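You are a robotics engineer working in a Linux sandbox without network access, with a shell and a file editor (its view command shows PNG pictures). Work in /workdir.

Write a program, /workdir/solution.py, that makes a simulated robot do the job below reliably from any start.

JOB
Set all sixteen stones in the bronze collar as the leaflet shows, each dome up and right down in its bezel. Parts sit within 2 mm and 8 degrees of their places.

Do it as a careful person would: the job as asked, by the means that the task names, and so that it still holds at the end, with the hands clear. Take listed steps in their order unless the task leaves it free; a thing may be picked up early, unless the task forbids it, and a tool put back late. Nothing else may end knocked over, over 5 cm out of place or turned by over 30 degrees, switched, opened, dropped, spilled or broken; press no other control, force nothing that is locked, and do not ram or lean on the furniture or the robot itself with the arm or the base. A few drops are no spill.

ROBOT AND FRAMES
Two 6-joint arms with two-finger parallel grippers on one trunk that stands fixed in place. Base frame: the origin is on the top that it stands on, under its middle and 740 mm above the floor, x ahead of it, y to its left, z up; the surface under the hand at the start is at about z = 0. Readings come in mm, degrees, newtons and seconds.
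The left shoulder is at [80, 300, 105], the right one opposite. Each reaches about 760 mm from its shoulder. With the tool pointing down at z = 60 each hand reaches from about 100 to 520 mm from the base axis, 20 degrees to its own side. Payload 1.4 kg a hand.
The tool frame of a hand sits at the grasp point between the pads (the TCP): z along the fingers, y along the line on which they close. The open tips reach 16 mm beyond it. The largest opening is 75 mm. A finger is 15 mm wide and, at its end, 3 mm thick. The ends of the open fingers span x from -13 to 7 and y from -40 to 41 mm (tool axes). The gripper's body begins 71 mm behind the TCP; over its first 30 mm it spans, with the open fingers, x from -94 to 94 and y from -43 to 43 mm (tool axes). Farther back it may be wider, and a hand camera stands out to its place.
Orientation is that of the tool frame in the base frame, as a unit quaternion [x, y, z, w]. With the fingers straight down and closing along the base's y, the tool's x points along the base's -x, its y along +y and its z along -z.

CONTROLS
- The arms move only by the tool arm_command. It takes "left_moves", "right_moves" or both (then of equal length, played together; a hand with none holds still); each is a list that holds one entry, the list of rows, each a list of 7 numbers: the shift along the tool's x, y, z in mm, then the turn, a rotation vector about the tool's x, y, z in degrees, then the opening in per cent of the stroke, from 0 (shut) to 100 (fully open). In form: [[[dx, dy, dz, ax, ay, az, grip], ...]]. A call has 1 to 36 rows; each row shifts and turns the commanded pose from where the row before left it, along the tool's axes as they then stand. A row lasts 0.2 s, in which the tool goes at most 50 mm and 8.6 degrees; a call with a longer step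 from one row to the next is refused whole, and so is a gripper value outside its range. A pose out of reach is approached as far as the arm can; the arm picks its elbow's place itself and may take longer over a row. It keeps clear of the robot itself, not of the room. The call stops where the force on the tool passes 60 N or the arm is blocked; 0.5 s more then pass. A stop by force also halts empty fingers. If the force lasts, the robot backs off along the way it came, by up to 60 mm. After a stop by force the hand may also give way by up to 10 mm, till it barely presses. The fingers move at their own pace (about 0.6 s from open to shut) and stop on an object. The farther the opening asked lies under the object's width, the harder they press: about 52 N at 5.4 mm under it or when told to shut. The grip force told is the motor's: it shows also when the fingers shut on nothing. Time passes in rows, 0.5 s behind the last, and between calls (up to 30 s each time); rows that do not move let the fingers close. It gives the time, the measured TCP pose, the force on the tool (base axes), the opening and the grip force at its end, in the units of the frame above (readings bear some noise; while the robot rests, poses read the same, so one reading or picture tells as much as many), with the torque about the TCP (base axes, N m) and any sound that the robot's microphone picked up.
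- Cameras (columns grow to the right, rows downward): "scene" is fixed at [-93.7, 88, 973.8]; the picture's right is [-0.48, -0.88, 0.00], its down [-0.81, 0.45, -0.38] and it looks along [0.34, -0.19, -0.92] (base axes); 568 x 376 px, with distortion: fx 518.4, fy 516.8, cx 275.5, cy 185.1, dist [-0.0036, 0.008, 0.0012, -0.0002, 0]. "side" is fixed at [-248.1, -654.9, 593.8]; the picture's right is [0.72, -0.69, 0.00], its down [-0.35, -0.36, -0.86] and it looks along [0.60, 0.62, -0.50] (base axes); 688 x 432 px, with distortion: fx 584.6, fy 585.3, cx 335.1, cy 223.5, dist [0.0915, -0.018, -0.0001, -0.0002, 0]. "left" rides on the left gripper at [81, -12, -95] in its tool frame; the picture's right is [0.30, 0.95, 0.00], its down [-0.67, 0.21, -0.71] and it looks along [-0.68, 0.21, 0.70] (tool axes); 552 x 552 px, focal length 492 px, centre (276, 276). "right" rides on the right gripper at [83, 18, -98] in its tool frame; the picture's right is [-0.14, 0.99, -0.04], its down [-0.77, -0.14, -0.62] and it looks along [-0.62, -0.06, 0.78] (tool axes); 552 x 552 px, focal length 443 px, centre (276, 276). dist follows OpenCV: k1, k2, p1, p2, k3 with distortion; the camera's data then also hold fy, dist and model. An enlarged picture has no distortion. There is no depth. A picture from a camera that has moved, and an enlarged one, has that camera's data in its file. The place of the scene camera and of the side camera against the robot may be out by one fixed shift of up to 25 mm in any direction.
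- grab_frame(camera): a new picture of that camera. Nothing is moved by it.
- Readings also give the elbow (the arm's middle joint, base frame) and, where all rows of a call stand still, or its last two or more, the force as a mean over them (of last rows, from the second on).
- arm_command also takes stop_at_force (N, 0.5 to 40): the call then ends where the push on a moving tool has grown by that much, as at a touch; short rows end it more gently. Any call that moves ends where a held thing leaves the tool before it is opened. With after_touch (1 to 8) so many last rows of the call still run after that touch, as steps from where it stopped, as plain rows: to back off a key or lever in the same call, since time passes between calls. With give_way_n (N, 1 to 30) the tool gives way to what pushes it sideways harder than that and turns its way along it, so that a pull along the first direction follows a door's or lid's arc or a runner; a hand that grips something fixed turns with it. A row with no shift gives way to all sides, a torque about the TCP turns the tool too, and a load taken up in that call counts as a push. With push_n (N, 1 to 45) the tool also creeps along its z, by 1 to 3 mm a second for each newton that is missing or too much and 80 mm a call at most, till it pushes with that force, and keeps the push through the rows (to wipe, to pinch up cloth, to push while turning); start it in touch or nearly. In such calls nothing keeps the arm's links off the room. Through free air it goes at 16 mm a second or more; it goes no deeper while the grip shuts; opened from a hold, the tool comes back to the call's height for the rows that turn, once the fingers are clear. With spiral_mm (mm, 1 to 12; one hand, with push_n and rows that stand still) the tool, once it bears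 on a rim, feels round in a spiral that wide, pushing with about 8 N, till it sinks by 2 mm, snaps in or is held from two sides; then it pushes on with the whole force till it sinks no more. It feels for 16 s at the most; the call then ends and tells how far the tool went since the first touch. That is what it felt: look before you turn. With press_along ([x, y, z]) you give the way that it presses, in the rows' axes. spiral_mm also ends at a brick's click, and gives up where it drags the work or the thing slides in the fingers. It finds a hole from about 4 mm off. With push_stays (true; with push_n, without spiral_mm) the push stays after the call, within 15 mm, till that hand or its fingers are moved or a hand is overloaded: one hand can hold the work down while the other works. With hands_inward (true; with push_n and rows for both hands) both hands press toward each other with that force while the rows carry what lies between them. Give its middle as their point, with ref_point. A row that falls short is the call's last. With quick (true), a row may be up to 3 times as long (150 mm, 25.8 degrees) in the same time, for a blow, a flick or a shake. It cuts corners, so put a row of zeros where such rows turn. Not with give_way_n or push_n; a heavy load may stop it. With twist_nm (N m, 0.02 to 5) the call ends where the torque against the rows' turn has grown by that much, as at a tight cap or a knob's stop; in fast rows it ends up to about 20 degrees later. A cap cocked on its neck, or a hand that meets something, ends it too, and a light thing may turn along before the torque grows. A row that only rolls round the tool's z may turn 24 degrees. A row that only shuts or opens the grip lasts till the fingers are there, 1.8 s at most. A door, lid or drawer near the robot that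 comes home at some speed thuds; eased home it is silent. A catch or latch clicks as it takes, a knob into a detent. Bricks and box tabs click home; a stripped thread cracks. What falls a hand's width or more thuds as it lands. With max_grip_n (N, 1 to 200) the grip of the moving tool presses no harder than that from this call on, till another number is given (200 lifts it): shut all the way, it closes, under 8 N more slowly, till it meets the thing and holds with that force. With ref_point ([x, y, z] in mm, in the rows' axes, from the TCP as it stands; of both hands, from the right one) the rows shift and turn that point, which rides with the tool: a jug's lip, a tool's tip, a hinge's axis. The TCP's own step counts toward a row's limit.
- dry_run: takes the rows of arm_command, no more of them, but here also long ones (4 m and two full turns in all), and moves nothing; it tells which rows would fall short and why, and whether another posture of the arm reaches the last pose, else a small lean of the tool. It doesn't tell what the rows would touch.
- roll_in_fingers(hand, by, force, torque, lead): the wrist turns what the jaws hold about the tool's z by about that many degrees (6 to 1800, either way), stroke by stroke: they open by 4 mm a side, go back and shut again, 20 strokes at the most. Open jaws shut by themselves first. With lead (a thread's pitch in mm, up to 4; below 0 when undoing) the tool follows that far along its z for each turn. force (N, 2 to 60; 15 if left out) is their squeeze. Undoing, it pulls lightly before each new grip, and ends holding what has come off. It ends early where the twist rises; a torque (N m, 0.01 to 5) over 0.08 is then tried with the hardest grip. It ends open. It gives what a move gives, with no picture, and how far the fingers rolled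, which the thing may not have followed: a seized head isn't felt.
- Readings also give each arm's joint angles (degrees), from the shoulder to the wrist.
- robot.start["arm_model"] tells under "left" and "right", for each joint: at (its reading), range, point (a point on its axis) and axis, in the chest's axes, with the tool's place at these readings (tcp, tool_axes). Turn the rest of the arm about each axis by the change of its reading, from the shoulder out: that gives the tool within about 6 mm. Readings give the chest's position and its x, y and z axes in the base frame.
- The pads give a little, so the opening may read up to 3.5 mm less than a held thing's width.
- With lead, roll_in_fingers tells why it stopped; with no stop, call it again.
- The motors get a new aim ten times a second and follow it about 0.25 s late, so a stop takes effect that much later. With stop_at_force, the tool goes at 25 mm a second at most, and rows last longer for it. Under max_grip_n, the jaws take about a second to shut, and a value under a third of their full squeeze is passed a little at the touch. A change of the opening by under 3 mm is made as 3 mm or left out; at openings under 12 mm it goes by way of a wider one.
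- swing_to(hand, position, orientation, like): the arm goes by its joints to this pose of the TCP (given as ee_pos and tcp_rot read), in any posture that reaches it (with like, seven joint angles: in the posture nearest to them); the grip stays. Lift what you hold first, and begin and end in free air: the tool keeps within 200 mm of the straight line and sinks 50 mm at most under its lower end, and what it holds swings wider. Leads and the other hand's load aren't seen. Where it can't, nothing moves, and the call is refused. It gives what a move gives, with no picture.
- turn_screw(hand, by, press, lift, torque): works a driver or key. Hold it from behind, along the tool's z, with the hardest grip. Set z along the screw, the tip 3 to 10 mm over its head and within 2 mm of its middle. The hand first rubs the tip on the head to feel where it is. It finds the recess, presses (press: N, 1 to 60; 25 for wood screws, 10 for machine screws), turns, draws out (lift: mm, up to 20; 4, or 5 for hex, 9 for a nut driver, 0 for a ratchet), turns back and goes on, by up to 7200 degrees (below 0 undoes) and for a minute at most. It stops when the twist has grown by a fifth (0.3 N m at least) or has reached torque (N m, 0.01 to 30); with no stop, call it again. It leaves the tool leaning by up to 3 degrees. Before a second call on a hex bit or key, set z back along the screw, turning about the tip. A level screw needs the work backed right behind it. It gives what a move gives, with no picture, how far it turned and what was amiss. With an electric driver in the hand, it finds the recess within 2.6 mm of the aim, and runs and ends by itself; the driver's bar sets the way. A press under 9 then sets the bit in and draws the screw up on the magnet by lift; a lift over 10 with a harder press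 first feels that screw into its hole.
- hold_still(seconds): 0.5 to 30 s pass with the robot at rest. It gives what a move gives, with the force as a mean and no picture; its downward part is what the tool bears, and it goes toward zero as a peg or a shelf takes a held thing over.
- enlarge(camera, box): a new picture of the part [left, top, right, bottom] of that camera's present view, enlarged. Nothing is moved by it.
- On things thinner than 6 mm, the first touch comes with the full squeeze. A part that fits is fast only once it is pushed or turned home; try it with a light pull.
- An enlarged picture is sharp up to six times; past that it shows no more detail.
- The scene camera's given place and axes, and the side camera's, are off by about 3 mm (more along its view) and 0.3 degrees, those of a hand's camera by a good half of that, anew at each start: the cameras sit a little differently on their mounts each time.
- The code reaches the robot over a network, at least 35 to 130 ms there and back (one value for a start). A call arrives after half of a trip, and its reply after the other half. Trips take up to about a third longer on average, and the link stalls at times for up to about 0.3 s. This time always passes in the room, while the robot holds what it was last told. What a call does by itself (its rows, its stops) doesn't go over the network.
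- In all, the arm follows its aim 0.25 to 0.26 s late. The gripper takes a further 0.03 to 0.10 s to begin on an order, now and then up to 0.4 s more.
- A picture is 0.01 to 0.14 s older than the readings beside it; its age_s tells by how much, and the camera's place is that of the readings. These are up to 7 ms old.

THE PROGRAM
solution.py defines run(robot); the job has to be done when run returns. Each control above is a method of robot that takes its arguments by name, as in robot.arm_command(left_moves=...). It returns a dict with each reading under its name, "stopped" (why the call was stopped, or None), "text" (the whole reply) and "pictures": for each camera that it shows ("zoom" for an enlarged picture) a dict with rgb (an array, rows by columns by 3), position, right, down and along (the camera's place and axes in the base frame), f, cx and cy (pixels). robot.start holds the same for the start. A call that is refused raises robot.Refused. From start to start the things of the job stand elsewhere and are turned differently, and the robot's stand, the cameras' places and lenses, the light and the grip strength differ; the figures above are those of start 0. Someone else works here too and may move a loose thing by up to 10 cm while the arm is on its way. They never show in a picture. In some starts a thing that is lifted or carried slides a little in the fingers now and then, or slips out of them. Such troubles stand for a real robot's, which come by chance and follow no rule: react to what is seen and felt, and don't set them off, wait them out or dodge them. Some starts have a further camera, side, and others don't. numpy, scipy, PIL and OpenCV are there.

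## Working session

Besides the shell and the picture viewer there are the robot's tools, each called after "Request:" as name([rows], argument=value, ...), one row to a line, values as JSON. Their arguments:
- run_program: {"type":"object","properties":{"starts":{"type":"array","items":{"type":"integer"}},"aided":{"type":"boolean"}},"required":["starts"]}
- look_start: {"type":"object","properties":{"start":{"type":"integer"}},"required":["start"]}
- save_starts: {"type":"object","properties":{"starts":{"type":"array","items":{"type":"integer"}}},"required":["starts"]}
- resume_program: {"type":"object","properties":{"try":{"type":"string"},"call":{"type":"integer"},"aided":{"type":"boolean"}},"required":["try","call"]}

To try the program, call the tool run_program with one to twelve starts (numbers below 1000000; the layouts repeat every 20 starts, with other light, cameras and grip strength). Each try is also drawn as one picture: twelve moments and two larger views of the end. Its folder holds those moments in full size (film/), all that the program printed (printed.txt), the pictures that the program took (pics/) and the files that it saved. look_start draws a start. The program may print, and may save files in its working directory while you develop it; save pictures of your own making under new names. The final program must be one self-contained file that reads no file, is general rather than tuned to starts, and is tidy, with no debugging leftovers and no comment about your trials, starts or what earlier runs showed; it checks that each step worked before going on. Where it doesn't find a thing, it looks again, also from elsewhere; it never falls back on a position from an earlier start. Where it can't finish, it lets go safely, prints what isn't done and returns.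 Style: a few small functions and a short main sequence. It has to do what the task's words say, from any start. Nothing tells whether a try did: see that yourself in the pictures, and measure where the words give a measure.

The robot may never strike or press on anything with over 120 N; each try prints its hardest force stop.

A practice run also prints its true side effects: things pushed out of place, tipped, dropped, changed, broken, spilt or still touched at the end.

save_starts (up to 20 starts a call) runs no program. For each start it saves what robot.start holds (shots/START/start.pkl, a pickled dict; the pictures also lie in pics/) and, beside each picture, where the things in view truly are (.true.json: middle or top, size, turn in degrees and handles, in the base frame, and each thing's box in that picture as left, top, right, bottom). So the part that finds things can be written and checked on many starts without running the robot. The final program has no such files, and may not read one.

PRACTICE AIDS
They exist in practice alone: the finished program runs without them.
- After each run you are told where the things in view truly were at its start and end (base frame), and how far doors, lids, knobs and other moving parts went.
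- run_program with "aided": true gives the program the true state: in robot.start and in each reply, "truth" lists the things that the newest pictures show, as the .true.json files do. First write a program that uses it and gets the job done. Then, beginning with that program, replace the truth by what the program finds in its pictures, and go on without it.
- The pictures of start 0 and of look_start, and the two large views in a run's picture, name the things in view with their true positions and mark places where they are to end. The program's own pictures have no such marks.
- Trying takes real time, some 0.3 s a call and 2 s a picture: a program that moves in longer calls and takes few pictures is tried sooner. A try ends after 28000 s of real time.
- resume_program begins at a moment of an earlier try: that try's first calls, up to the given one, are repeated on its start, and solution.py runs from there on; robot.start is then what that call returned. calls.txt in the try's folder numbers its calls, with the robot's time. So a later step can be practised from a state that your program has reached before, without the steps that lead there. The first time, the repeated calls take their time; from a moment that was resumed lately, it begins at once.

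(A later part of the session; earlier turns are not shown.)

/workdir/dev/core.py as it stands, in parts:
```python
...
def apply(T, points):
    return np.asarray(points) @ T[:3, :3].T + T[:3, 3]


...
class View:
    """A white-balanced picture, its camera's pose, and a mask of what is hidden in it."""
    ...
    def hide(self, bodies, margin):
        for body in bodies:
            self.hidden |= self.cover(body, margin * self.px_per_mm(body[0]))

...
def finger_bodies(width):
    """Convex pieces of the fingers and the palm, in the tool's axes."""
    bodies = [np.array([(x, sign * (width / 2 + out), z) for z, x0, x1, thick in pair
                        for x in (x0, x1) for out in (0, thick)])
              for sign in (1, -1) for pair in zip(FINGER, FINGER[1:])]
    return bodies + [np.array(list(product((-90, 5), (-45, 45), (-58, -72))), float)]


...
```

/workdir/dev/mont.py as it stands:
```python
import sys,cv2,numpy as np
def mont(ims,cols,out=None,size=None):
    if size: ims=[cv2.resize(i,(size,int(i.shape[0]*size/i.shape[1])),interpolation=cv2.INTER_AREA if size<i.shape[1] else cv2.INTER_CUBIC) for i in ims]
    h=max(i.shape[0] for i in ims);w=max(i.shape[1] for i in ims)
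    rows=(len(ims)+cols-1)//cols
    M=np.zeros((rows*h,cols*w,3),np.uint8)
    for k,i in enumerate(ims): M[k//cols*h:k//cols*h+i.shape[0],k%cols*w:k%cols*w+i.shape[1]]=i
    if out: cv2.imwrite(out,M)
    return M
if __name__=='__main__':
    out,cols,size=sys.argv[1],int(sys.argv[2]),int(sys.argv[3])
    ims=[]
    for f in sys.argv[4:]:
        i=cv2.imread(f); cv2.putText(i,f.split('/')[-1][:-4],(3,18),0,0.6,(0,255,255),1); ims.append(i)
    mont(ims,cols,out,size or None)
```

Request:
run_program(starts=[0,9,11,16,17,3,13], aided=true)

```text
start 0: the program ran to its end; ended at 238 s after 177 calls; force stops 0; side effects: none; picture: runs/008_start0/film.png
truly, at the start (base frame, mm): collar setting block middle [294.0, -38.0, 19.0], turned -84.0 degrees; carnelian oval middle [148.0, 177.0, 17.0], turned -125.0 degrees; amethyst oval middle [219.0, -274.0, 17.0], turned -155.0 degrees; malachite drop middle [404.0, -381.0, 8.0], turned -120.0 degrees; turquoise drop middle [258.0, -247.0, 17.0], turned -69.0 degrees; large lapis drop middle [308.0, 192.0, 17.0], turned 122.0 degrees; turquoise drop middle [325.0, -328.0, 17.0], turned -104.0 degrees; malachite drop middle [320.0, -273.0, 17.0], turned -162.0 degrees; amethyst oval middle [156.0, 278.0, 8.0], turned -154.0 degrees; carnelian oval middle [358.0, 209.0, 17.0], turned 5.0 degrees; malachite cabochon middle [397.0, -203.0, 8.0], turned 86.0 degrees; lapis square middle [149.0, 236.0, 17.0], turned 130.0 degrees; amber square middle [241.0, -310.0, 17.0], turned 94.0 degrees; howlite hexagon middle [391.0, -263.0, 17.0], turned 80.0 degrees; amber square middle [346.0, 249.0, 17.0], turned -178.0 degrees; lapis square middle [337.0, 274.0, 17.0], turned -46.0 degrees
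truly, at the end (base frame, mm): collar setting block middle [294.0, -38.0, 19.0], turned -84.0 degrees; carnelian oval middle [148.0, 177.0, 17.0], turned -125.0 degrees; amethyst oval middle [219.0, -274.0, 17.0], turned -155.0 degrees; malachite drop middle [404.0, -381.0, 8.0], turned -120.0 degrees; turquoise drop middle [258.0, -247.0, 17.0], turned -69.0 degrees; large lapis drop middle [308.0, 192.0, 17.0], turned 122.0 degrees; turquoise drop middle [325.0, -328.0, 17.0], turned -104.0 degrees; malachite drop middle [320.0, -273.0, 17.0], turned -162.0 degrees; amethyst oval middle [156.0, 278.0, 8.0], turned -154.0 degrees; carnelian oval middle [358.0, 209.0, 17.0], turned 5.0 degrees; malachite cabochon middle [397.0, -203.0, 8.0], turned 86.0 degrees; lapis square middle [149.0, 236.0, 17.0], turned 130.0 degrees; amber square middle [241.0, -310.0, 17.0], turned 94.0 degrees; howlite hexagon middle [391.0, -263.0, 17.0], turned 80.0 degrees; amber square middle [346.0, 249.0, 17.0], turned -178.0 degrees; lapis square middle [337.0, 274.0, 17.0], turned -46.0 degrees
search failed right

start 9: the program ran to its end; ended at 201 s after 174 calls; force stops 0; side effects: none; picture: runs/008_start9/film.png
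truly, at the start (base frame, mm): collar setting block middle [298.0, -95.0, 13.0], turned -96.0 degrees; carnelian oval middle [177.0, -346.0, 11.0], turned 141.0 degrees; amethyst oval middle [257.0, -298.0, 3.0], turned -132.0 degrees; malachite drop middle [312.0, -423.0, 11.0], turned -155.0 degrees; turquoise drop middle [310.0, -338.0, 11.0], turned -31.0 degrees; large lapis drop middle [363.0, 196.0, 10.0], turned -174.0 degrees; turquoise drop middle [295.0, 147.0, 11.0], turned -34.0 degrees; malachite drop middle [170.0, -414.0, 11.0], turned -145.0 degrees; amethyst oval middle [333.0, 70.0, 11.0], turned 106.0 degrees; carnelian oval middle [367.0, 143.0, 11.0], turned 142.0 degrees; malachite cabochon middle [250.0, -383.0, 11.0], turned -174.0 degrees; lapis square middle [413.0, -397.0, 3.0], turned 173.0 degrees; amber square middle [320.0, 207.0, 3.0], turned -129.0 degrees; howlite hexagon middle [369.0, -431.0, 11.0], turned -42.0 degrees; amber square middle [217.0, 194.0, 3.0], turned 125.0 degrees; lapis square middle [422.0, 215.0, 4.0], turned -1.0 degrees
truly, at the end (base frame, mm): collar setting block middle [298.0, -95.0, 13.0], turned -96.0 degrees; carnelian oval middle [177.0, -346.0, 11.0], turned 141.0 degrees; amethyst oval middle [257.0, -298.0, 3.0], turned -132.0 degrees; malachite drop middle [312.0, -423.0, 11.0], turned -155.0 degrees; turquoise drop middle [310.0, -338.0, 11.0], turned -31.0 degrees; large lapis drop middle [363.0, 196.0, 10.0], turned -174.0 degrees; turquoise drop middle [295.0, 147.0, 11.0], turned -34.0 degrees; malachite drop middle [170.0, -414.0, 11.0], turned -145.0 degrees; amethyst oval middle [333.0, 70.0, 11.0], turned 106.0 degrees; carnelian oval middle [367.0, 143.0, 11.0], turned 142.0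 degrees; malachite cabochon middle [250.0, -383.0, 11.0], turned -174.0 degrees; lapis square middle [413.0, -397.0, 3.0], turned 173.0 degrees; amber square middle [320.0, 207.0, 3.0], turned -129.0 degrees; howlite hexagon middle [369.0, -431.0, 11.0], turned -42.0 degrees; amber square middle [217.0, 194.0, 3.0], turned 125.0 degrees; lapis square middle [422.0, 215.0, 4.0], turned -1.0 degrees
search failed right

start 11: the program ran to its end; ended at 204 s after 176 calls; force stops 0; side effects: none; picture: runs/008_start11/film.png
truly, at the start (base frame, mm): collar setting block middle [251.0, -7.0, 16.0], turned -97.0 degrees; amethyst oval middle [322.0, -224.0, 15.0], turned -165.0 degrees; carnelian oval middle [259.0, -171.0, 6.0], turned 99.0 degrees; malachite drop middle [169.0, -266.0, 15.0], turned -143.0 degrees; turquoise drop middle [214.0, -280.0, 15.0], turned 23.0 degrees; large lapis drop middle [340.0, 205.0, 15.0], turned -167.0 degrees; turquoise drop middle [265.0, 327.0, 5.0], turned -18.0 degrees; malachite drop middle [132.0, -208.0, 5.0], turned 55.0 degrees; carnelian oval middle [219.0, 337.0, 5.0], turned 14.0 degrees; amethyst oval middle [403.0, 285.0, 15.0], turned 71.0 degrees; malachite cabochon middle [197.0, -165.0, 5.0], turned 170.0 degrees; lapis square middle [370.0, -183.0, 5.0], turned -12.0 degrees; amber square middle [384.0, 270.0, 15.0], turned 142.0 degrees; howlite hexagon middle [307.0, -314.0, 15.0], turned 142.0 degrees; amber square middle [204.0, 242.0, 15.0], turned 106.0 degrees; lapis square middle [226.0, 215.0, 15.0], turned -28.0 degrees
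truly, at the end (base frame, mm): collar setting block middle [251.0, -7.0, 16.0], turned -97.0 degrees; amethyst oval middle [231.0, -230.0, 15.0], turned -166.0 degrees; carnelian oval middle [259.0, -171.0, 6.0], turned 99.0 degrees; malachite drop middle [169.0, -266.0, 15.0], turned -143.0 degrees; turquoise drop middle [214.0, -280.0, 15.0], turned 23.0 degrees; large lapis drop middle [340.0, 205.0, 15.0], turned -167.0 degrees; turquoise drop middle [265.0, 327.0, 5.0], turned -18.0 degrees; malachite drop middle [132.0, -208.0, 5.0], turned 55.0 degrees; carnelian oval middle [219.0, 337.0, 5.0], turned 14.0 degrees; amethyst oval middle [403.0, 285.0, 15.0], turned 71.0 degrees; malachite cabochon middle [197.0, -165.0, 5.0], turned 170.0 degrees; lapis square middle [370.0, -183.0, 5.0], turned -12.0 degrees; amber square middle [384.0, 270.0, 15.0], turned 142.0 degrees; howlite hexagon middle [307.0, -314.0, 15.0], turned 142.0 degrees; amber square middle [204.0, 242.0, 15.0], turned 106.0 degrees; lapis square middle [226.0, 215.0, 15.0], turned -28.0 degrees

start 16: the program ran to its end; ended at 228 s after 177 calls; force stops 0; side effects: none; picture: runs/008_start16/film.png
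truly, at the start (base frame, mm): collar setting block middle [266.0, -109.0, 13.0], turned -102.0 degrees; amethyst oval middle [383.0, -381.0, 3.0], turned 29.0 degrees; carnelian oval middle [219.0, -338.0, 11.0], turned 96.0 degrees; malachite drop middle [296.0, -305.0, 11.0], turned -12.0 degrees; turquoise drop middle [178.0, -342.0, 11.0], turned 17.0 degrees; large lapis drop middle [305.0, 221.0, 8.0], turned -6.0 degrees; turquoise drop middle [174.0, 226.0, 3.0], turned 81.0 degrees; malachite drop middle [285.0, -429.0, 3.0], turned 161.0 degrees; carnelian oval middle [150.0, 145.0, 3.0], turned -32.0 degrees; amethyst oval middle [406.0, 205.0, 3.0], turned -99.0 degrees; malachite cabochon middle [379.0, -425.0, 3.0], turned -55.0 degrees; lapis square middle [246.0, -255.0, 3.0], turned 77.0 degrees; amber square middle [277.0, 191.0, 11.0], turned 1.0 degrees; howlite hexagon middle [163.0, -297.0, 11.0], turned -51.0 degrees; amber square middle [266.0, 135.0, 11.0], turned 141.0 degrees; lapis square middle [350.0, 224.0, 4.0], turned 177.0 degrees
truly, at the end (base frame, mm): collar setting block middle [266.0, -109.0, 13.0], turned -102.0 degrees; amethyst oval middle [383.0, -381.0, 3.0], turned 29.0 degrees; carnelian oval middle [219.0, -338.0, 11.0], turned 96.0 degrees; malachite drop middle [296.0, -305.0, 11.0], turned -12.0 degrees; turquoise drop middle [178.0, -342.0, 11.0], turned 17.0 degrees; large lapis drop middle [305.0, 221.0, 8.0], turned -6.0 degrees; turquoise drop middle [174.0, 226.0, 3.0], turned 81.0 degrees; malachite drop middle [285.0, -429.0, 3.0], turned 161.0 degrees; carnelian oval middle [150.0, 145.0, 3.0], turned -32.0 degrees; amethyst oval middle [406.0, 205.0, 3.0], turned -99.0 degrees; malachite cabochon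 middle [379.0, -425.0, 3.0], turned -55.0 degrees; lapis square middle [246.0, -255.0, 3.0], turned 77.0 degrees; amber square middle [277.0, 191.0, 11.0], turned 1.0 degrees; howlite hexagon middle [163.0, -297.0, 11.0], turned -51.0 degrees; amber square middle [266.0, 135.0, 11.0], turned 141.0 degrees; lapis square middle [350.0, 224.0, 4.0], turned 177.0 degrees
search failed right

start 17: the program ran to its end; ended at 229 s after 178 calls; force stops 0; side effects: none; picture: runs/008_start17/film.png
truly, at the start (base frame, mm): collar setting block middle [266.0, -5.0, 10.0], turned -176.0 degrees; amethyst oval middle [420.0, -318.0, 7.0], turned 78.0 degrees; carnelian oval middle [185.0, -243.0, 7.0], turned 83.0 degrees; malachite drop middle [417.0, 246.0, 7.0], turned 33.0 degrees; turquoise drop middle [352.0, -233.0, 7.0], turned 57.0 degrees; large lapis drop middle [268.0, 285.0, 7.0], turned -155.0 degrees; turquoise drop middle [256.0, 143.0, -2.0], turned 140.0 degrees; malachite drop middle [218.0, -227.0, 7.0], turned -85.0 degrees; carnelian oval middle [415.0, 152.0, 7.0], turned 20.0 degrees; amethyst oval middle [269.0, -341.0, 7.0], turned 74.0 degrees; malachite cabochon middle [378.0, -386.0, -2.0], turned -2.0 degrees; lapis square middle [356.0, 199.0, 7.0], turned -144.0 degrees; amber square middle [231.0, 274.0, 7.0], turned 174.0 degrees; howlite hexagon middle [388.0, -298.0, 7.0], turned 127.0 degrees; amber square middle [294.0, 208.0, 7.0], turned -55.0 degrees; lapis square middle [173.0, 219.0, -2.0], turned 78.0 degrees
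truly, at the end (base frame, mm): collar setting block middle [266.0, -5.0, 10.0], turned -176.0 degrees; amethyst oval middle [420.0, -318.0, 7.0], turned 78.0 degrees; carnelian oval middle [185.0, -243.0, 7.0], turned 83.0 degrees; malachite drop middle [417.0, 246.0, 7.0], turned 33.0 degrees; turquoise drop middle [352.0, -233.0, 7.0], turned 57.0 degrees; large lapis drop middle [268.0, 285.0, 7.0], turned -155.0 degrees; turquoise drop middle [256.0, 143.0, -2.0], turned 140.0 degrees; malachite drop middle [218.0, -227.0, 7.0], turned -85.0 degrees; carnelian oval middle [415.0, 152.0, 7.0], turned 20.0 degrees; amethyst oval middle [269.0, -341.0, 7.0], turned 74.0 degrees; malachite cabochon middle [378.0, -386.0, -2.0], turned -2.0 degrees; lapis square middle [356.0, 199.0, 7.0], turned -144.0 degrees; amber square middle [231.0, 274.0, 7.0], turned 174.0 degrees; howlite hexagon middle [388.0, -298.0, 7.0], turned 127.0 degrees; amber square middle [294.0, 208.0, 7.0], turned -55.0 degrees; lapis square middle [173.0, 219.0, -2.0], turned 78.0 degrees

start 3: the program ran to its end; ended at 206 s after 175 calls; force stops 0; side effects: none; picture: runs/008_start3/film.png
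truly, at the start (base frame, mm): collar setting block middle [323.0, -13.0, 11.0], turned -87.0 degrees; carnelian oval middle [450.0, -259.0, 8.0], turned -73.0 degrees; amethyst oval middle [413.0, -338.0, 0.0], turned 46.0 degrees; malachite drop middle [271.0, 205.0, 8.0], turned 14.0 degrees; turquoise drop middle [305.0, -312.0, 8.0], turned 178.0 degrees; large lapis drop middle [348.0, 312.0, 0.0], turned 79.0 degrees; turquoise drop middle [313.0, -262.0, 8.0], turned 175.0 degrees; malachite drop middle [254.0, -208.0, 8.0], turned -14.0 degrees; amethyst oval middle [427.0, 262.0, 8.0], turned 147.0 degrees; carnelian oval middle [195.0, 163.0, 0.0], turned 173.0 degrees; malachite cabochon middle [359.0, -218.0, 8.0], turned -72.0 degrees; lapis square middle [461.0, -335.0, 0.0], turned -130.0 degrees; amber square middle [282.0, 320.0, 1.0], turned -1.0 degrees; howlite hexagon middle [364.0, -350.0, 1.0], turned 30.0 degrees; amber square middle [359.0, 186.0, 8.0], turned 5.0 degrees; lapis square middle [237.0, 176.0, 8.0], turned 90.0 degrees
truly, at the end (base frame, mm): collar setting block middle [323.0, -13.0, 11.0], turned -87.0 degrees; carnelian oval middle [450.0, -259.0, 8.0], turned -73.0 degrees; amethyst oval middle [413.0, -338.0, 0.0], turned 46.0 degrees; malachite drop middle [271.0, 205.0, 8.0], turned 14.0 degrees; turquoise drop middle [305.0, -312.0, 8.0], turned 178.0 degrees; large lapis drop middle [348.0, 312.0, 0.0], turned 79.0 degrees; turquoise drop middle [313.0, -262.0, 8.0], turned 175.0 degrees; malachite drop middle [254.0, -208.0, 8.0], turned -14.0 degrees; amethyst oval middle [427.0, 262.0, 8.0], turned 147.0 degrees; carnelian oval middle [195.0, 163.0, 0.0], turned 173.0 degrees; malachite cabochon middle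 [359.0, -218.0, 8.0], turned -72.0 degrees; lapis square middle [461.0, -335.0, 0.0], turned -130.0 degrees; amber square middle [282.0, 320.0, 1.0], turned -1.0 degrees; howlite hexagon middle [364.0, -350.0, 1.0], turned 30.0 degrees; amber square middle [359.0, 186.0, 8.0], turned 5.0 degrees; lapis square middle [237.0, 176.0, 8.0], turned 90.0 degrees

start 13: the program ran to its end; ended at 206 s after 172 calls; force stops 0; side effects: none; picture: runs/008_start13/film.png
truly, at the start (base frame, mm): collar setting block middle [290.0, 23.0, 11.0], turned 165.0 degrees; amethyst oval middle [462.0, -293.0, 11.0], turned -111.0 degrees; carnelian oval middle [372.0, -200.0, 11.0], turned -114.0 degrees; malachite drop middle [380.0, -311.0, 11.0], turned 168.0 degrees; turquoise drop middle [320.0, -207.0, 11.0], turned 110.0 degrees; large lapis drop middle [350.0, 225.0, 11.0], turned -11.0 degrees; turquoise drop middle [420.0, 343.0, 11.0], turned -82.0 degrees; malachite drop middle [401.0, -283.0, 11.0], turned 174.0 degrees; carnelian oval middle [417.0, 265.0, 11.0], turned 137.0 degrees; amethyst oval middle [306.0, 333.0, 11.0], turned 166.0 degrees; malachite cabochon middle [299.0, 211.0, 11.0], turned -135.0 degrees; lapis square middle [374.0, 286.0, 11.0], turned 151.0 degrees; amber square middle [340.0, -265.0, 11.0], turned 78.0 degrees; howlite hexagon middle [489.0, -223.0, 2.0], turned 77.0 degrees; amber square middle [260.0, -265.0, 11.0], turned -47.0 degrees; lapis square middle [200.0, 290.0, 1.0], turned -165.0 degrees
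truly, at the end (base frame, mm): collar setting block middle [290.0, 23.0, 11.0], turned 165.0 degrees; amethyst oval middle [462.0, -293.0, 11.0], turned -111.0 degrees; carnelian oval middle [372.0, -200.0, 11.0], turned -114.0 degrees; malachite drop middle [380.0, -311.0, 11.0], turned 168.0 degrees; turquoise drop middle [320.0, -207.0, 11.0], turned 110.0 degrees; large lapis drop middle [350.0, 225.0, 11.0], turned -11.0 degrees; turquoise drop middle [420.0, 343.0, 11.0], turned -82.0 degrees; malachite drop middle [401.0, -283.0, 11.0], turned 174.0 degrees; carnelian oval middle [417.0, 265.0, 11.0], turned 137.0 degrees; amethyst oval middle [306.0, 333.0, 11.0], turned 166.0 degrees; malachite cabochon middle [299.0, 211.0, 11.0], turned -135.0 degrees; lapis square middle [374.0, 286.0, 11.0], turned 151.0 degrees; amber square middle [340.0, -265.0, 11.0], turned 78.0 degrees; howlite hexagon middle [489.0, -223.0, 2.0], turned 77.0 degrees; amber square middle [260.0, -265.0, 11.0], turned -47.0 degrees; lapis square middle [200.0, 290.0, 1.0], turned -165.0 degrees
```

```bash
cd /workdir; grep -h -v -e ^None -e ^True runs/008_*/log.txt | cut -c1-90; cat > dev/ld.py <<'EOF'
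import sys;sys.path.insert(0,'/workdir/dev')
from core import *
from mont import mont
import pickle,glob,time
np.set_printoptions(precision=2, suppress=True, linewidth=200)
def load(f): return pickle.load(open(f,'rb'))
def mkview(e,white=np.ones(3)):
    v=View(dict(rgb=cv2.imdecode(e['png'],1),f=e['f'],cx=e['c'][0],cy=e['c'][1]),e['camera'],white)
    v.tool=e['tool'];v.hide([apply(v.tool,b) for b in finger_bodies(e['width'])],1.0);return v
def bgr(v): return np.ascontiguousarray(np.clip(v.rgb,0,255).astype(np.uint8)[:,:,::-1])
def poly(im,uv,col=(0,255,0),closed=True): cv2.polylines(im,[np.round((np.clip(uv,-5e3,5e3)-.5)*16).astype(np.int32)],closed,col,1,cv2.LINE_AA,4)
FILES=sorted(glob.glob('/workdir/runs/00[78]*/log.pkl'))
EOF
python3 - <<'EOF'
import sys;sys.path.insert(0,'dev')
from ld import *
ims=[]
for f in FILES:
    L=load(f)['log']
    ims+=[bgr(mkview(e)) for e in L if e['tag']=='stone' and ('hex' in e['truth']['name'] or e['truth']['tilt'])]
print(len(ims));mont([i[76:476,76:476] for i in ims[:48]],8,'out/m.png',200)
EOF
```

```text
[346.28 -29.12  35.38   0.     0.   -83.52] 1.0532759848608606 0.8912820167524069 [-0.    
[339.15 -35.2   36.62   0.     0.   -84.72] 1.0544109805284672 0.8734844759872744 [ 0.32  
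[308.65 -10.55  30.49  -0.    -0.   -96.32] 1.00165284048954 1.1766097132413804 [ 0.    0.
[302.2  -15.4   31.6   -0.    -0.   -97.44] 1.0019854212310706 1.1730043106094823 [ 0.38  
[278.8  -15.27  24.     0.     0.   166.03] 0.9252148753099957 0.8161131862088824 [ 0.   -
[269.14 -22.67  25.29   0.     0.   164.35] 0.9258905887464509 0.908788364144482 [ 0.39  1
no view {'name': 'howlite hexagon', 'centre': [489.0, -223.0, 2.0], 'size': [18.0, 15.0, 1
no view {'name': 'howlite hexagon', 'centre': [489.0, -223.0, 2.0], 'size': [18.0, 15.0, 1
[ 301.54 -126.43   31.31   -0.     -0.   -101.5 ] 0.9522714900851628 0.9489242510753158 [-
[ 311.12 -119.18   29.09   -0.     -0.   -100.3 ] 0.9534670175616571 0.969379193841927 [-0
[ 255.71  -63.03   29.17   -0.     -0.   -176.57] 1.042881586426543 0.6576692848854923 [ 0
[ 260.22  -59.34   27.94   -0.     -0.   -175.88] 1.044631476463395 0.6905885859991331 [-0
[384.4   -5.56  26.37   0.     0.   -86.7 ] 1.0474650466398774 0.8178776648013738 [-0.    
[371.63 -20.48  27.88   0.     0.   -88.96] 1.0482870207785118 0.9100469138930681 [ 0.63  
[ 340.01 -105.84   26.51   -0.     -0.    -97.19] 0.9149256820020342 1.1797104027598508 [-
[ 346.31 -101.28   24.97   -0.     -0.    -96.4 ] 0.919557664275286 1.2845349580408205 [-0
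46
```

View /workdir/out/m.png

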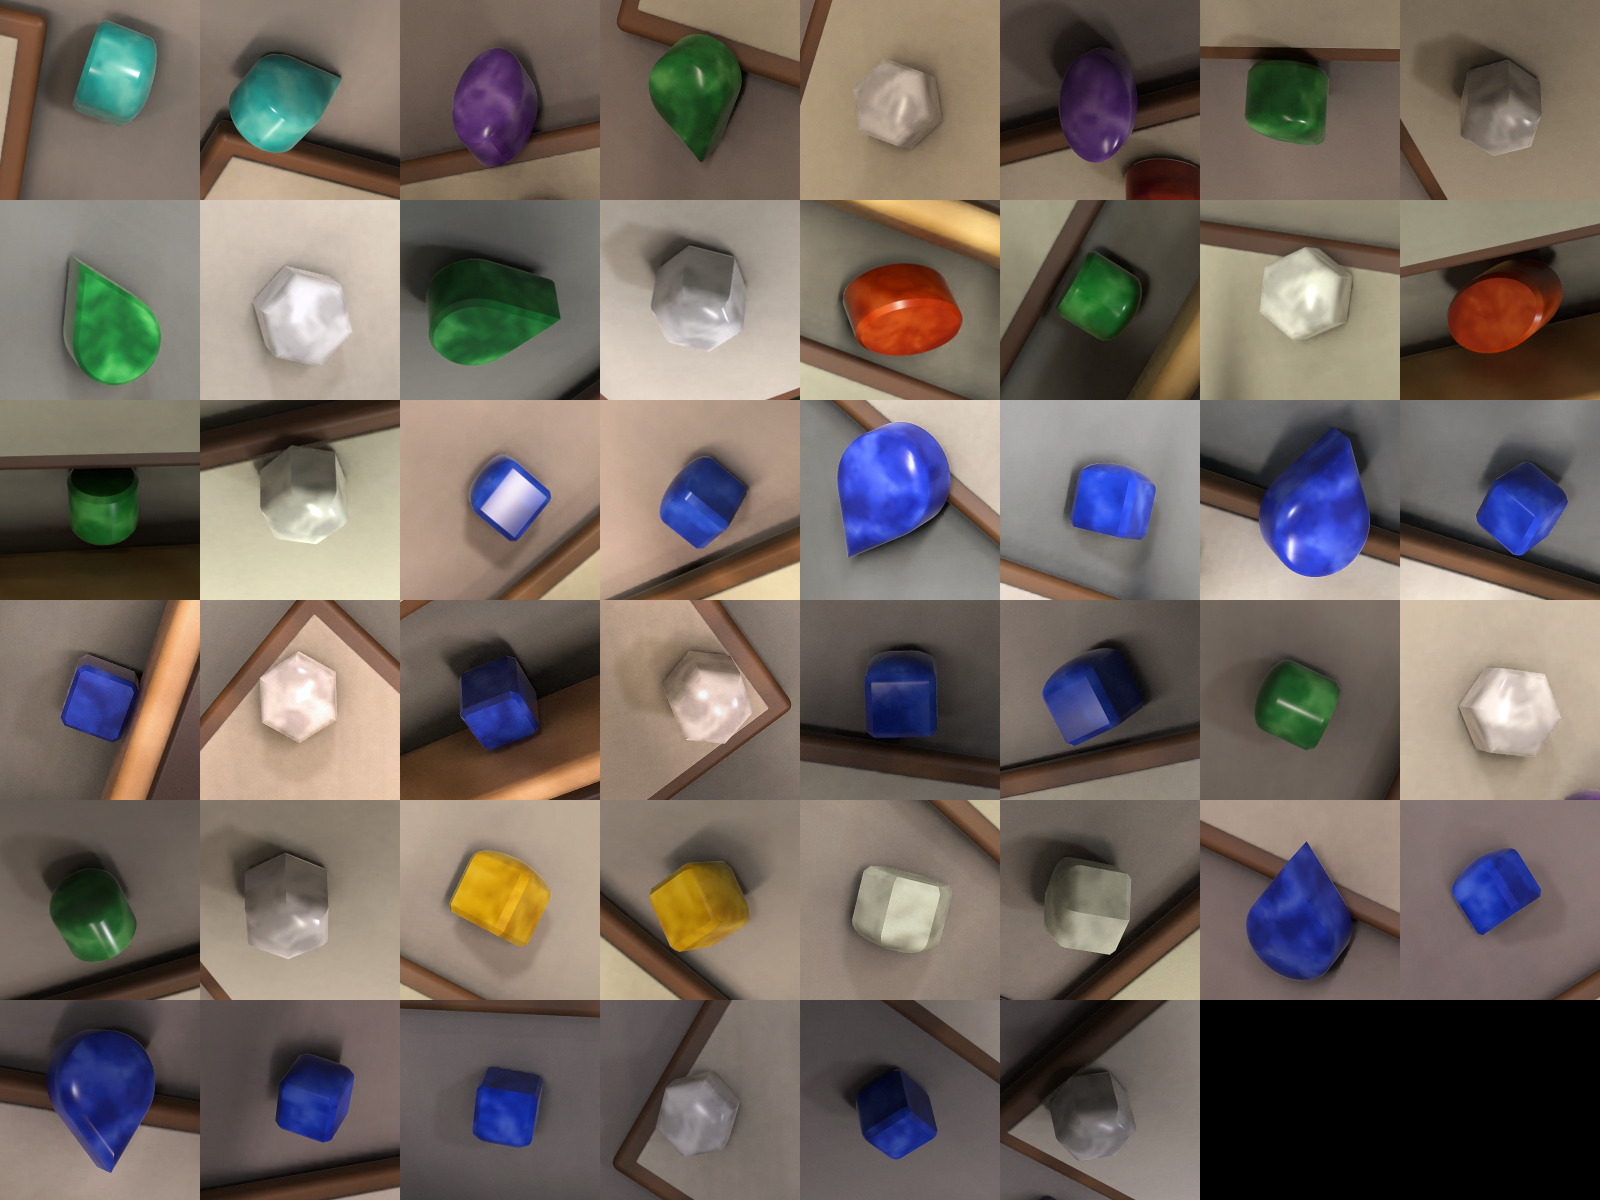

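```bash
cd /workdir && ls . src dev runs out && cat build.sh && wc -l src/* && cat src/p0_geometry.py src/p1_shapes.py src/p2_view.py
```

```text
.:
build.sh
dev
out
pics
runs
shots
solution.py
src
start0

dev:
__pycache__
base.py
collar.py
core.py
ld.py
mont.py
t1.py
t2.py
t3.py
t4.py
t5.py

out:
m.png
m2.png
rect.png
scenes0.png
scenes12.png
scenes18.png
scenes6.png
tr.pkl

runs:
002_start0
003_start0
004_start14
005_start0
005_start13
005_start20
005_start3
006_start1
007_start1
008_start0
008_start11
008_start13
008_start16
008_start17
008_start3
008_start9

src:
p0_geometry.py
p1_shapes.py
p2_view.py
p3_arm.py
p4_collar.py
p7_scene.py
cd /workdir && cat src/p*.py > dev/core.py
  104 src/p0_geometry.py
   17 src/p1_shapes.py
   58 src/p2_view.py
  186 src/p3_arm.py
   96 src/p4_collar.py
  130 src/p7_scene.py
  591 total
"""Set sixteen stones in the bronze collar as the leaflet shows.

Both arms are calibrated against the collar's outline, the leaflet is read, and each stone
is then found, stood dome up if need be, and lowered into its bezel under the hand's camera.
Lengths are in mm and angles in degrees; poses are 4 x 4 matrices.
"""
import math
from dataclasses import dataclass
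from itertools import product

import cv2
import numpy as np
from scipy import ndimage
from scipy.spatial.transform import Rotation


class Trouble(Exception):
    """A step did not work out."""


# ---------------------------------------------------------------- geometry

X, Y, Z = 0, 1, 2
UP = np.array([0.0, 0.0, 1.0])


def pose(rotation, position):
    T = np.eye(4)
    T[:3, :3], T[:3, 3] = rotation, position
    return T


def shift(x, y, z):
    return np.array([[1, 0, 0, x], [0, 1, 0, y], [0, 0, 1, z], [0, 0, 0, 1.0]])


def turn(axis, angle):
    T, i, j = np.eye(4), (axis + 1) % 3, (axis + 2) % 3
    T[i, i] = T[j, j] = math.cos(math.radians(angle))
    T[j, i] = math.sin(math.radians(angle))
    T[i, j] = -T[j, i]
    return T


def inv(T):
    return pose(T[:3, :3].T, -T[:3, :3].T @ T[:3, 3])


def apply(T, points):
    return np.asarray(points) @ T[:3, :3].T + T[:3, 3]


def twist(T):
    """Shift and rotation vector of a pose."""
    return np.concatenate([T[:3, 3], Rotation.from_matrix(T[:3, :3]).as_rotvec(degrees=True)])


def untwist(v):
    return pose(cv2.Rodrigues(np.radians(np.asarray(v[3:6], float)))[0], v[:3])


def unit(v):
    return v / (np.linalg.norm(v, axis=-1, keepdims=True) + 1e-12)


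def angle_between(a, b):
    return math.degrees(math.acos(np.clip(unit(a) @ unit(b), -1, 1)))


def distance(A, B):
    return np.linalg.norm(A[:3, 3] - B[:3, 3])


def heading(T):
    return math.degrees(math.atan2(T[1, 0], T[0, 0]))


def lifted(points, z=0.0):
    """Points of a plane as points in space."""
    points = np.asarray(points, float)
    return np.concatenate([points, np.full(points.shape[:-1] + (1,), z)], -1)


def resample(polygon, step):
    """Evenly spaced points on an anticlockwise polygon, and their outward normals."""
    polygon = np.vstack([polygon, polygon[:1]])
    arc = np.r_[0, np.cumsum(np.linalg.norm(np.diff(polygon, axis=0), axis=1))]
    at = np.arange(step / 2, arc[-1], step) + np.array([[-0.1], [0], [0.1]]) * step
    before, points, after = np.stack([np.interp(at, arc, polygon[:, i]) for i in (X, Y)], -1)
    return points, unit(after - before)[:, ::-1] * (1, -1)


def jacobian(function, x, step=1e-3):
    value = function(x)
    return value, np.stack([(function(x + step * e) - value) / step for e in np.eye(len(x))], -1)


def newton_step(residual, J, weight, offset, sigma):
    """Weighted Gauss-Newton step under a prior that lies at -offset, with spread sigma."""
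    prior = 1 / np.square(sigma)
    return -np.linalg.solve(J.T @ (J * weight[:, None]) + np.diag(prior),
                            J.T @ (weight * residual) + prior * offset)


# ---------------------------------------------------------------- the parts, at scale 1

def polar(radius, angle):
    """Collar coordinates: the origin is the middle of the neck, and the collar hangs toward -y."""
    return np.stack([radius * np.sin(np.radians(angle)), -radius * np.cos(np.radians(angle))], -1)


def collar_outline():
    outer, inner = np.linspace(-96.9, 96.9, 195), np.linspace(99.8, -99.8, 101)
    return np.vstack([polar(126 + 5 * np.abs(np.cos(np.pi * outer / 21)), outer), polar(51.6, inner)])


COLLAR = collar_outline()
COLLAR_EDGE, COLLAR_NORMAL = map(lifted, resample(COLLAR, 1.5))
PAD = np.array([(-138, -141), (138, -141), (138, 34), (-138, 34)])


# ---------------------------------------------------------------- pictures

def camera_pose(picture):
    axes = np.column_stack([picture["right"], picture["down"], picture["along"]])
    return pose(Rotation.from_matrix(axes).as_matrix(), picture["position"])


def sample(image, uv, outside=0):
    uv = (uv - 0.5).astype(np.float32)
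    return cv2.remap(image, uv[..., 0], uv[..., 1], cv2.INTER_LINEAR, borderValue=outside)


class View:
    """A white-balanced picture, its camera's pose, and a mask of what is hidden in it."""

    def __init__(self, picture, camera, white):
        self.rgb = (picture["rgb"] / white).astype(np.float32)
        self.f, self.centre = picture["f"], np.array([picture["cx"], picture["cy"]])
        self.camera = camera
        self.hidden = np.zeros(self.rgb.shape[:2], np.uint8)

    def project(self, points, camera=None):
        camera = self.camera if camera is None else camera
        local = (np.asarray(points) - camera[:3, 3]) @ camera[:3, :3]
        return local[..., :2] / np.maximum(local[..., 2:], 1) * self.f + self.centre

    def ray(self, uv):
        return unit(lifted((np.asarray(uv) - self.centre) / self.f, 1) @ self.camera[:3, :3].T)

    def at_height(self, uv, z):
        ray = self.ray(uv)
        return self.camera[:3, 3] + ray * (z - self.camera[Z, 3]) / np.minimum(ray[..., 2:], -1e-3)

    def px_per_mm(self, point):
        return self.f / max(1.0, (point - self.camera[:3, 3]) @ self.camera[:3, Z])

    def silhouette(self, points):
        return cv2.convexHull(self.project(points).astype(np.float32))[:, 0]

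    def cover(self, points, margin=0):
        """Mask of a convex body, grown by a margin in pixels."""
        mask = np.zeros_like(self.hidden)
        hull = np.clip(self.silhouette(points), -2e4, 2e4).astype(np.int32)
        cv2.fillConvexPoly(mask, hull, 1)
        return cv2.polylines(mask, [hull], True, 1, 1 + 2 * int(margin))

    def hide(self, bodies, margin):
        for body in bodies:
            self.hidden |= self.cover(body, margin * self.px_per_mm(body[0]))

    def shows(self, uv):
        return sample(self.hidden, uv, outside=1) == 0

    def flatten(self, image, plane, xs, ys):
        """The image as it lies on a plane; rows run along ys and columns along xs."""
        return sample(image, self.project(apply(plane, lifted(np.dstack(np.meshgrid(xs, ys))))))
```

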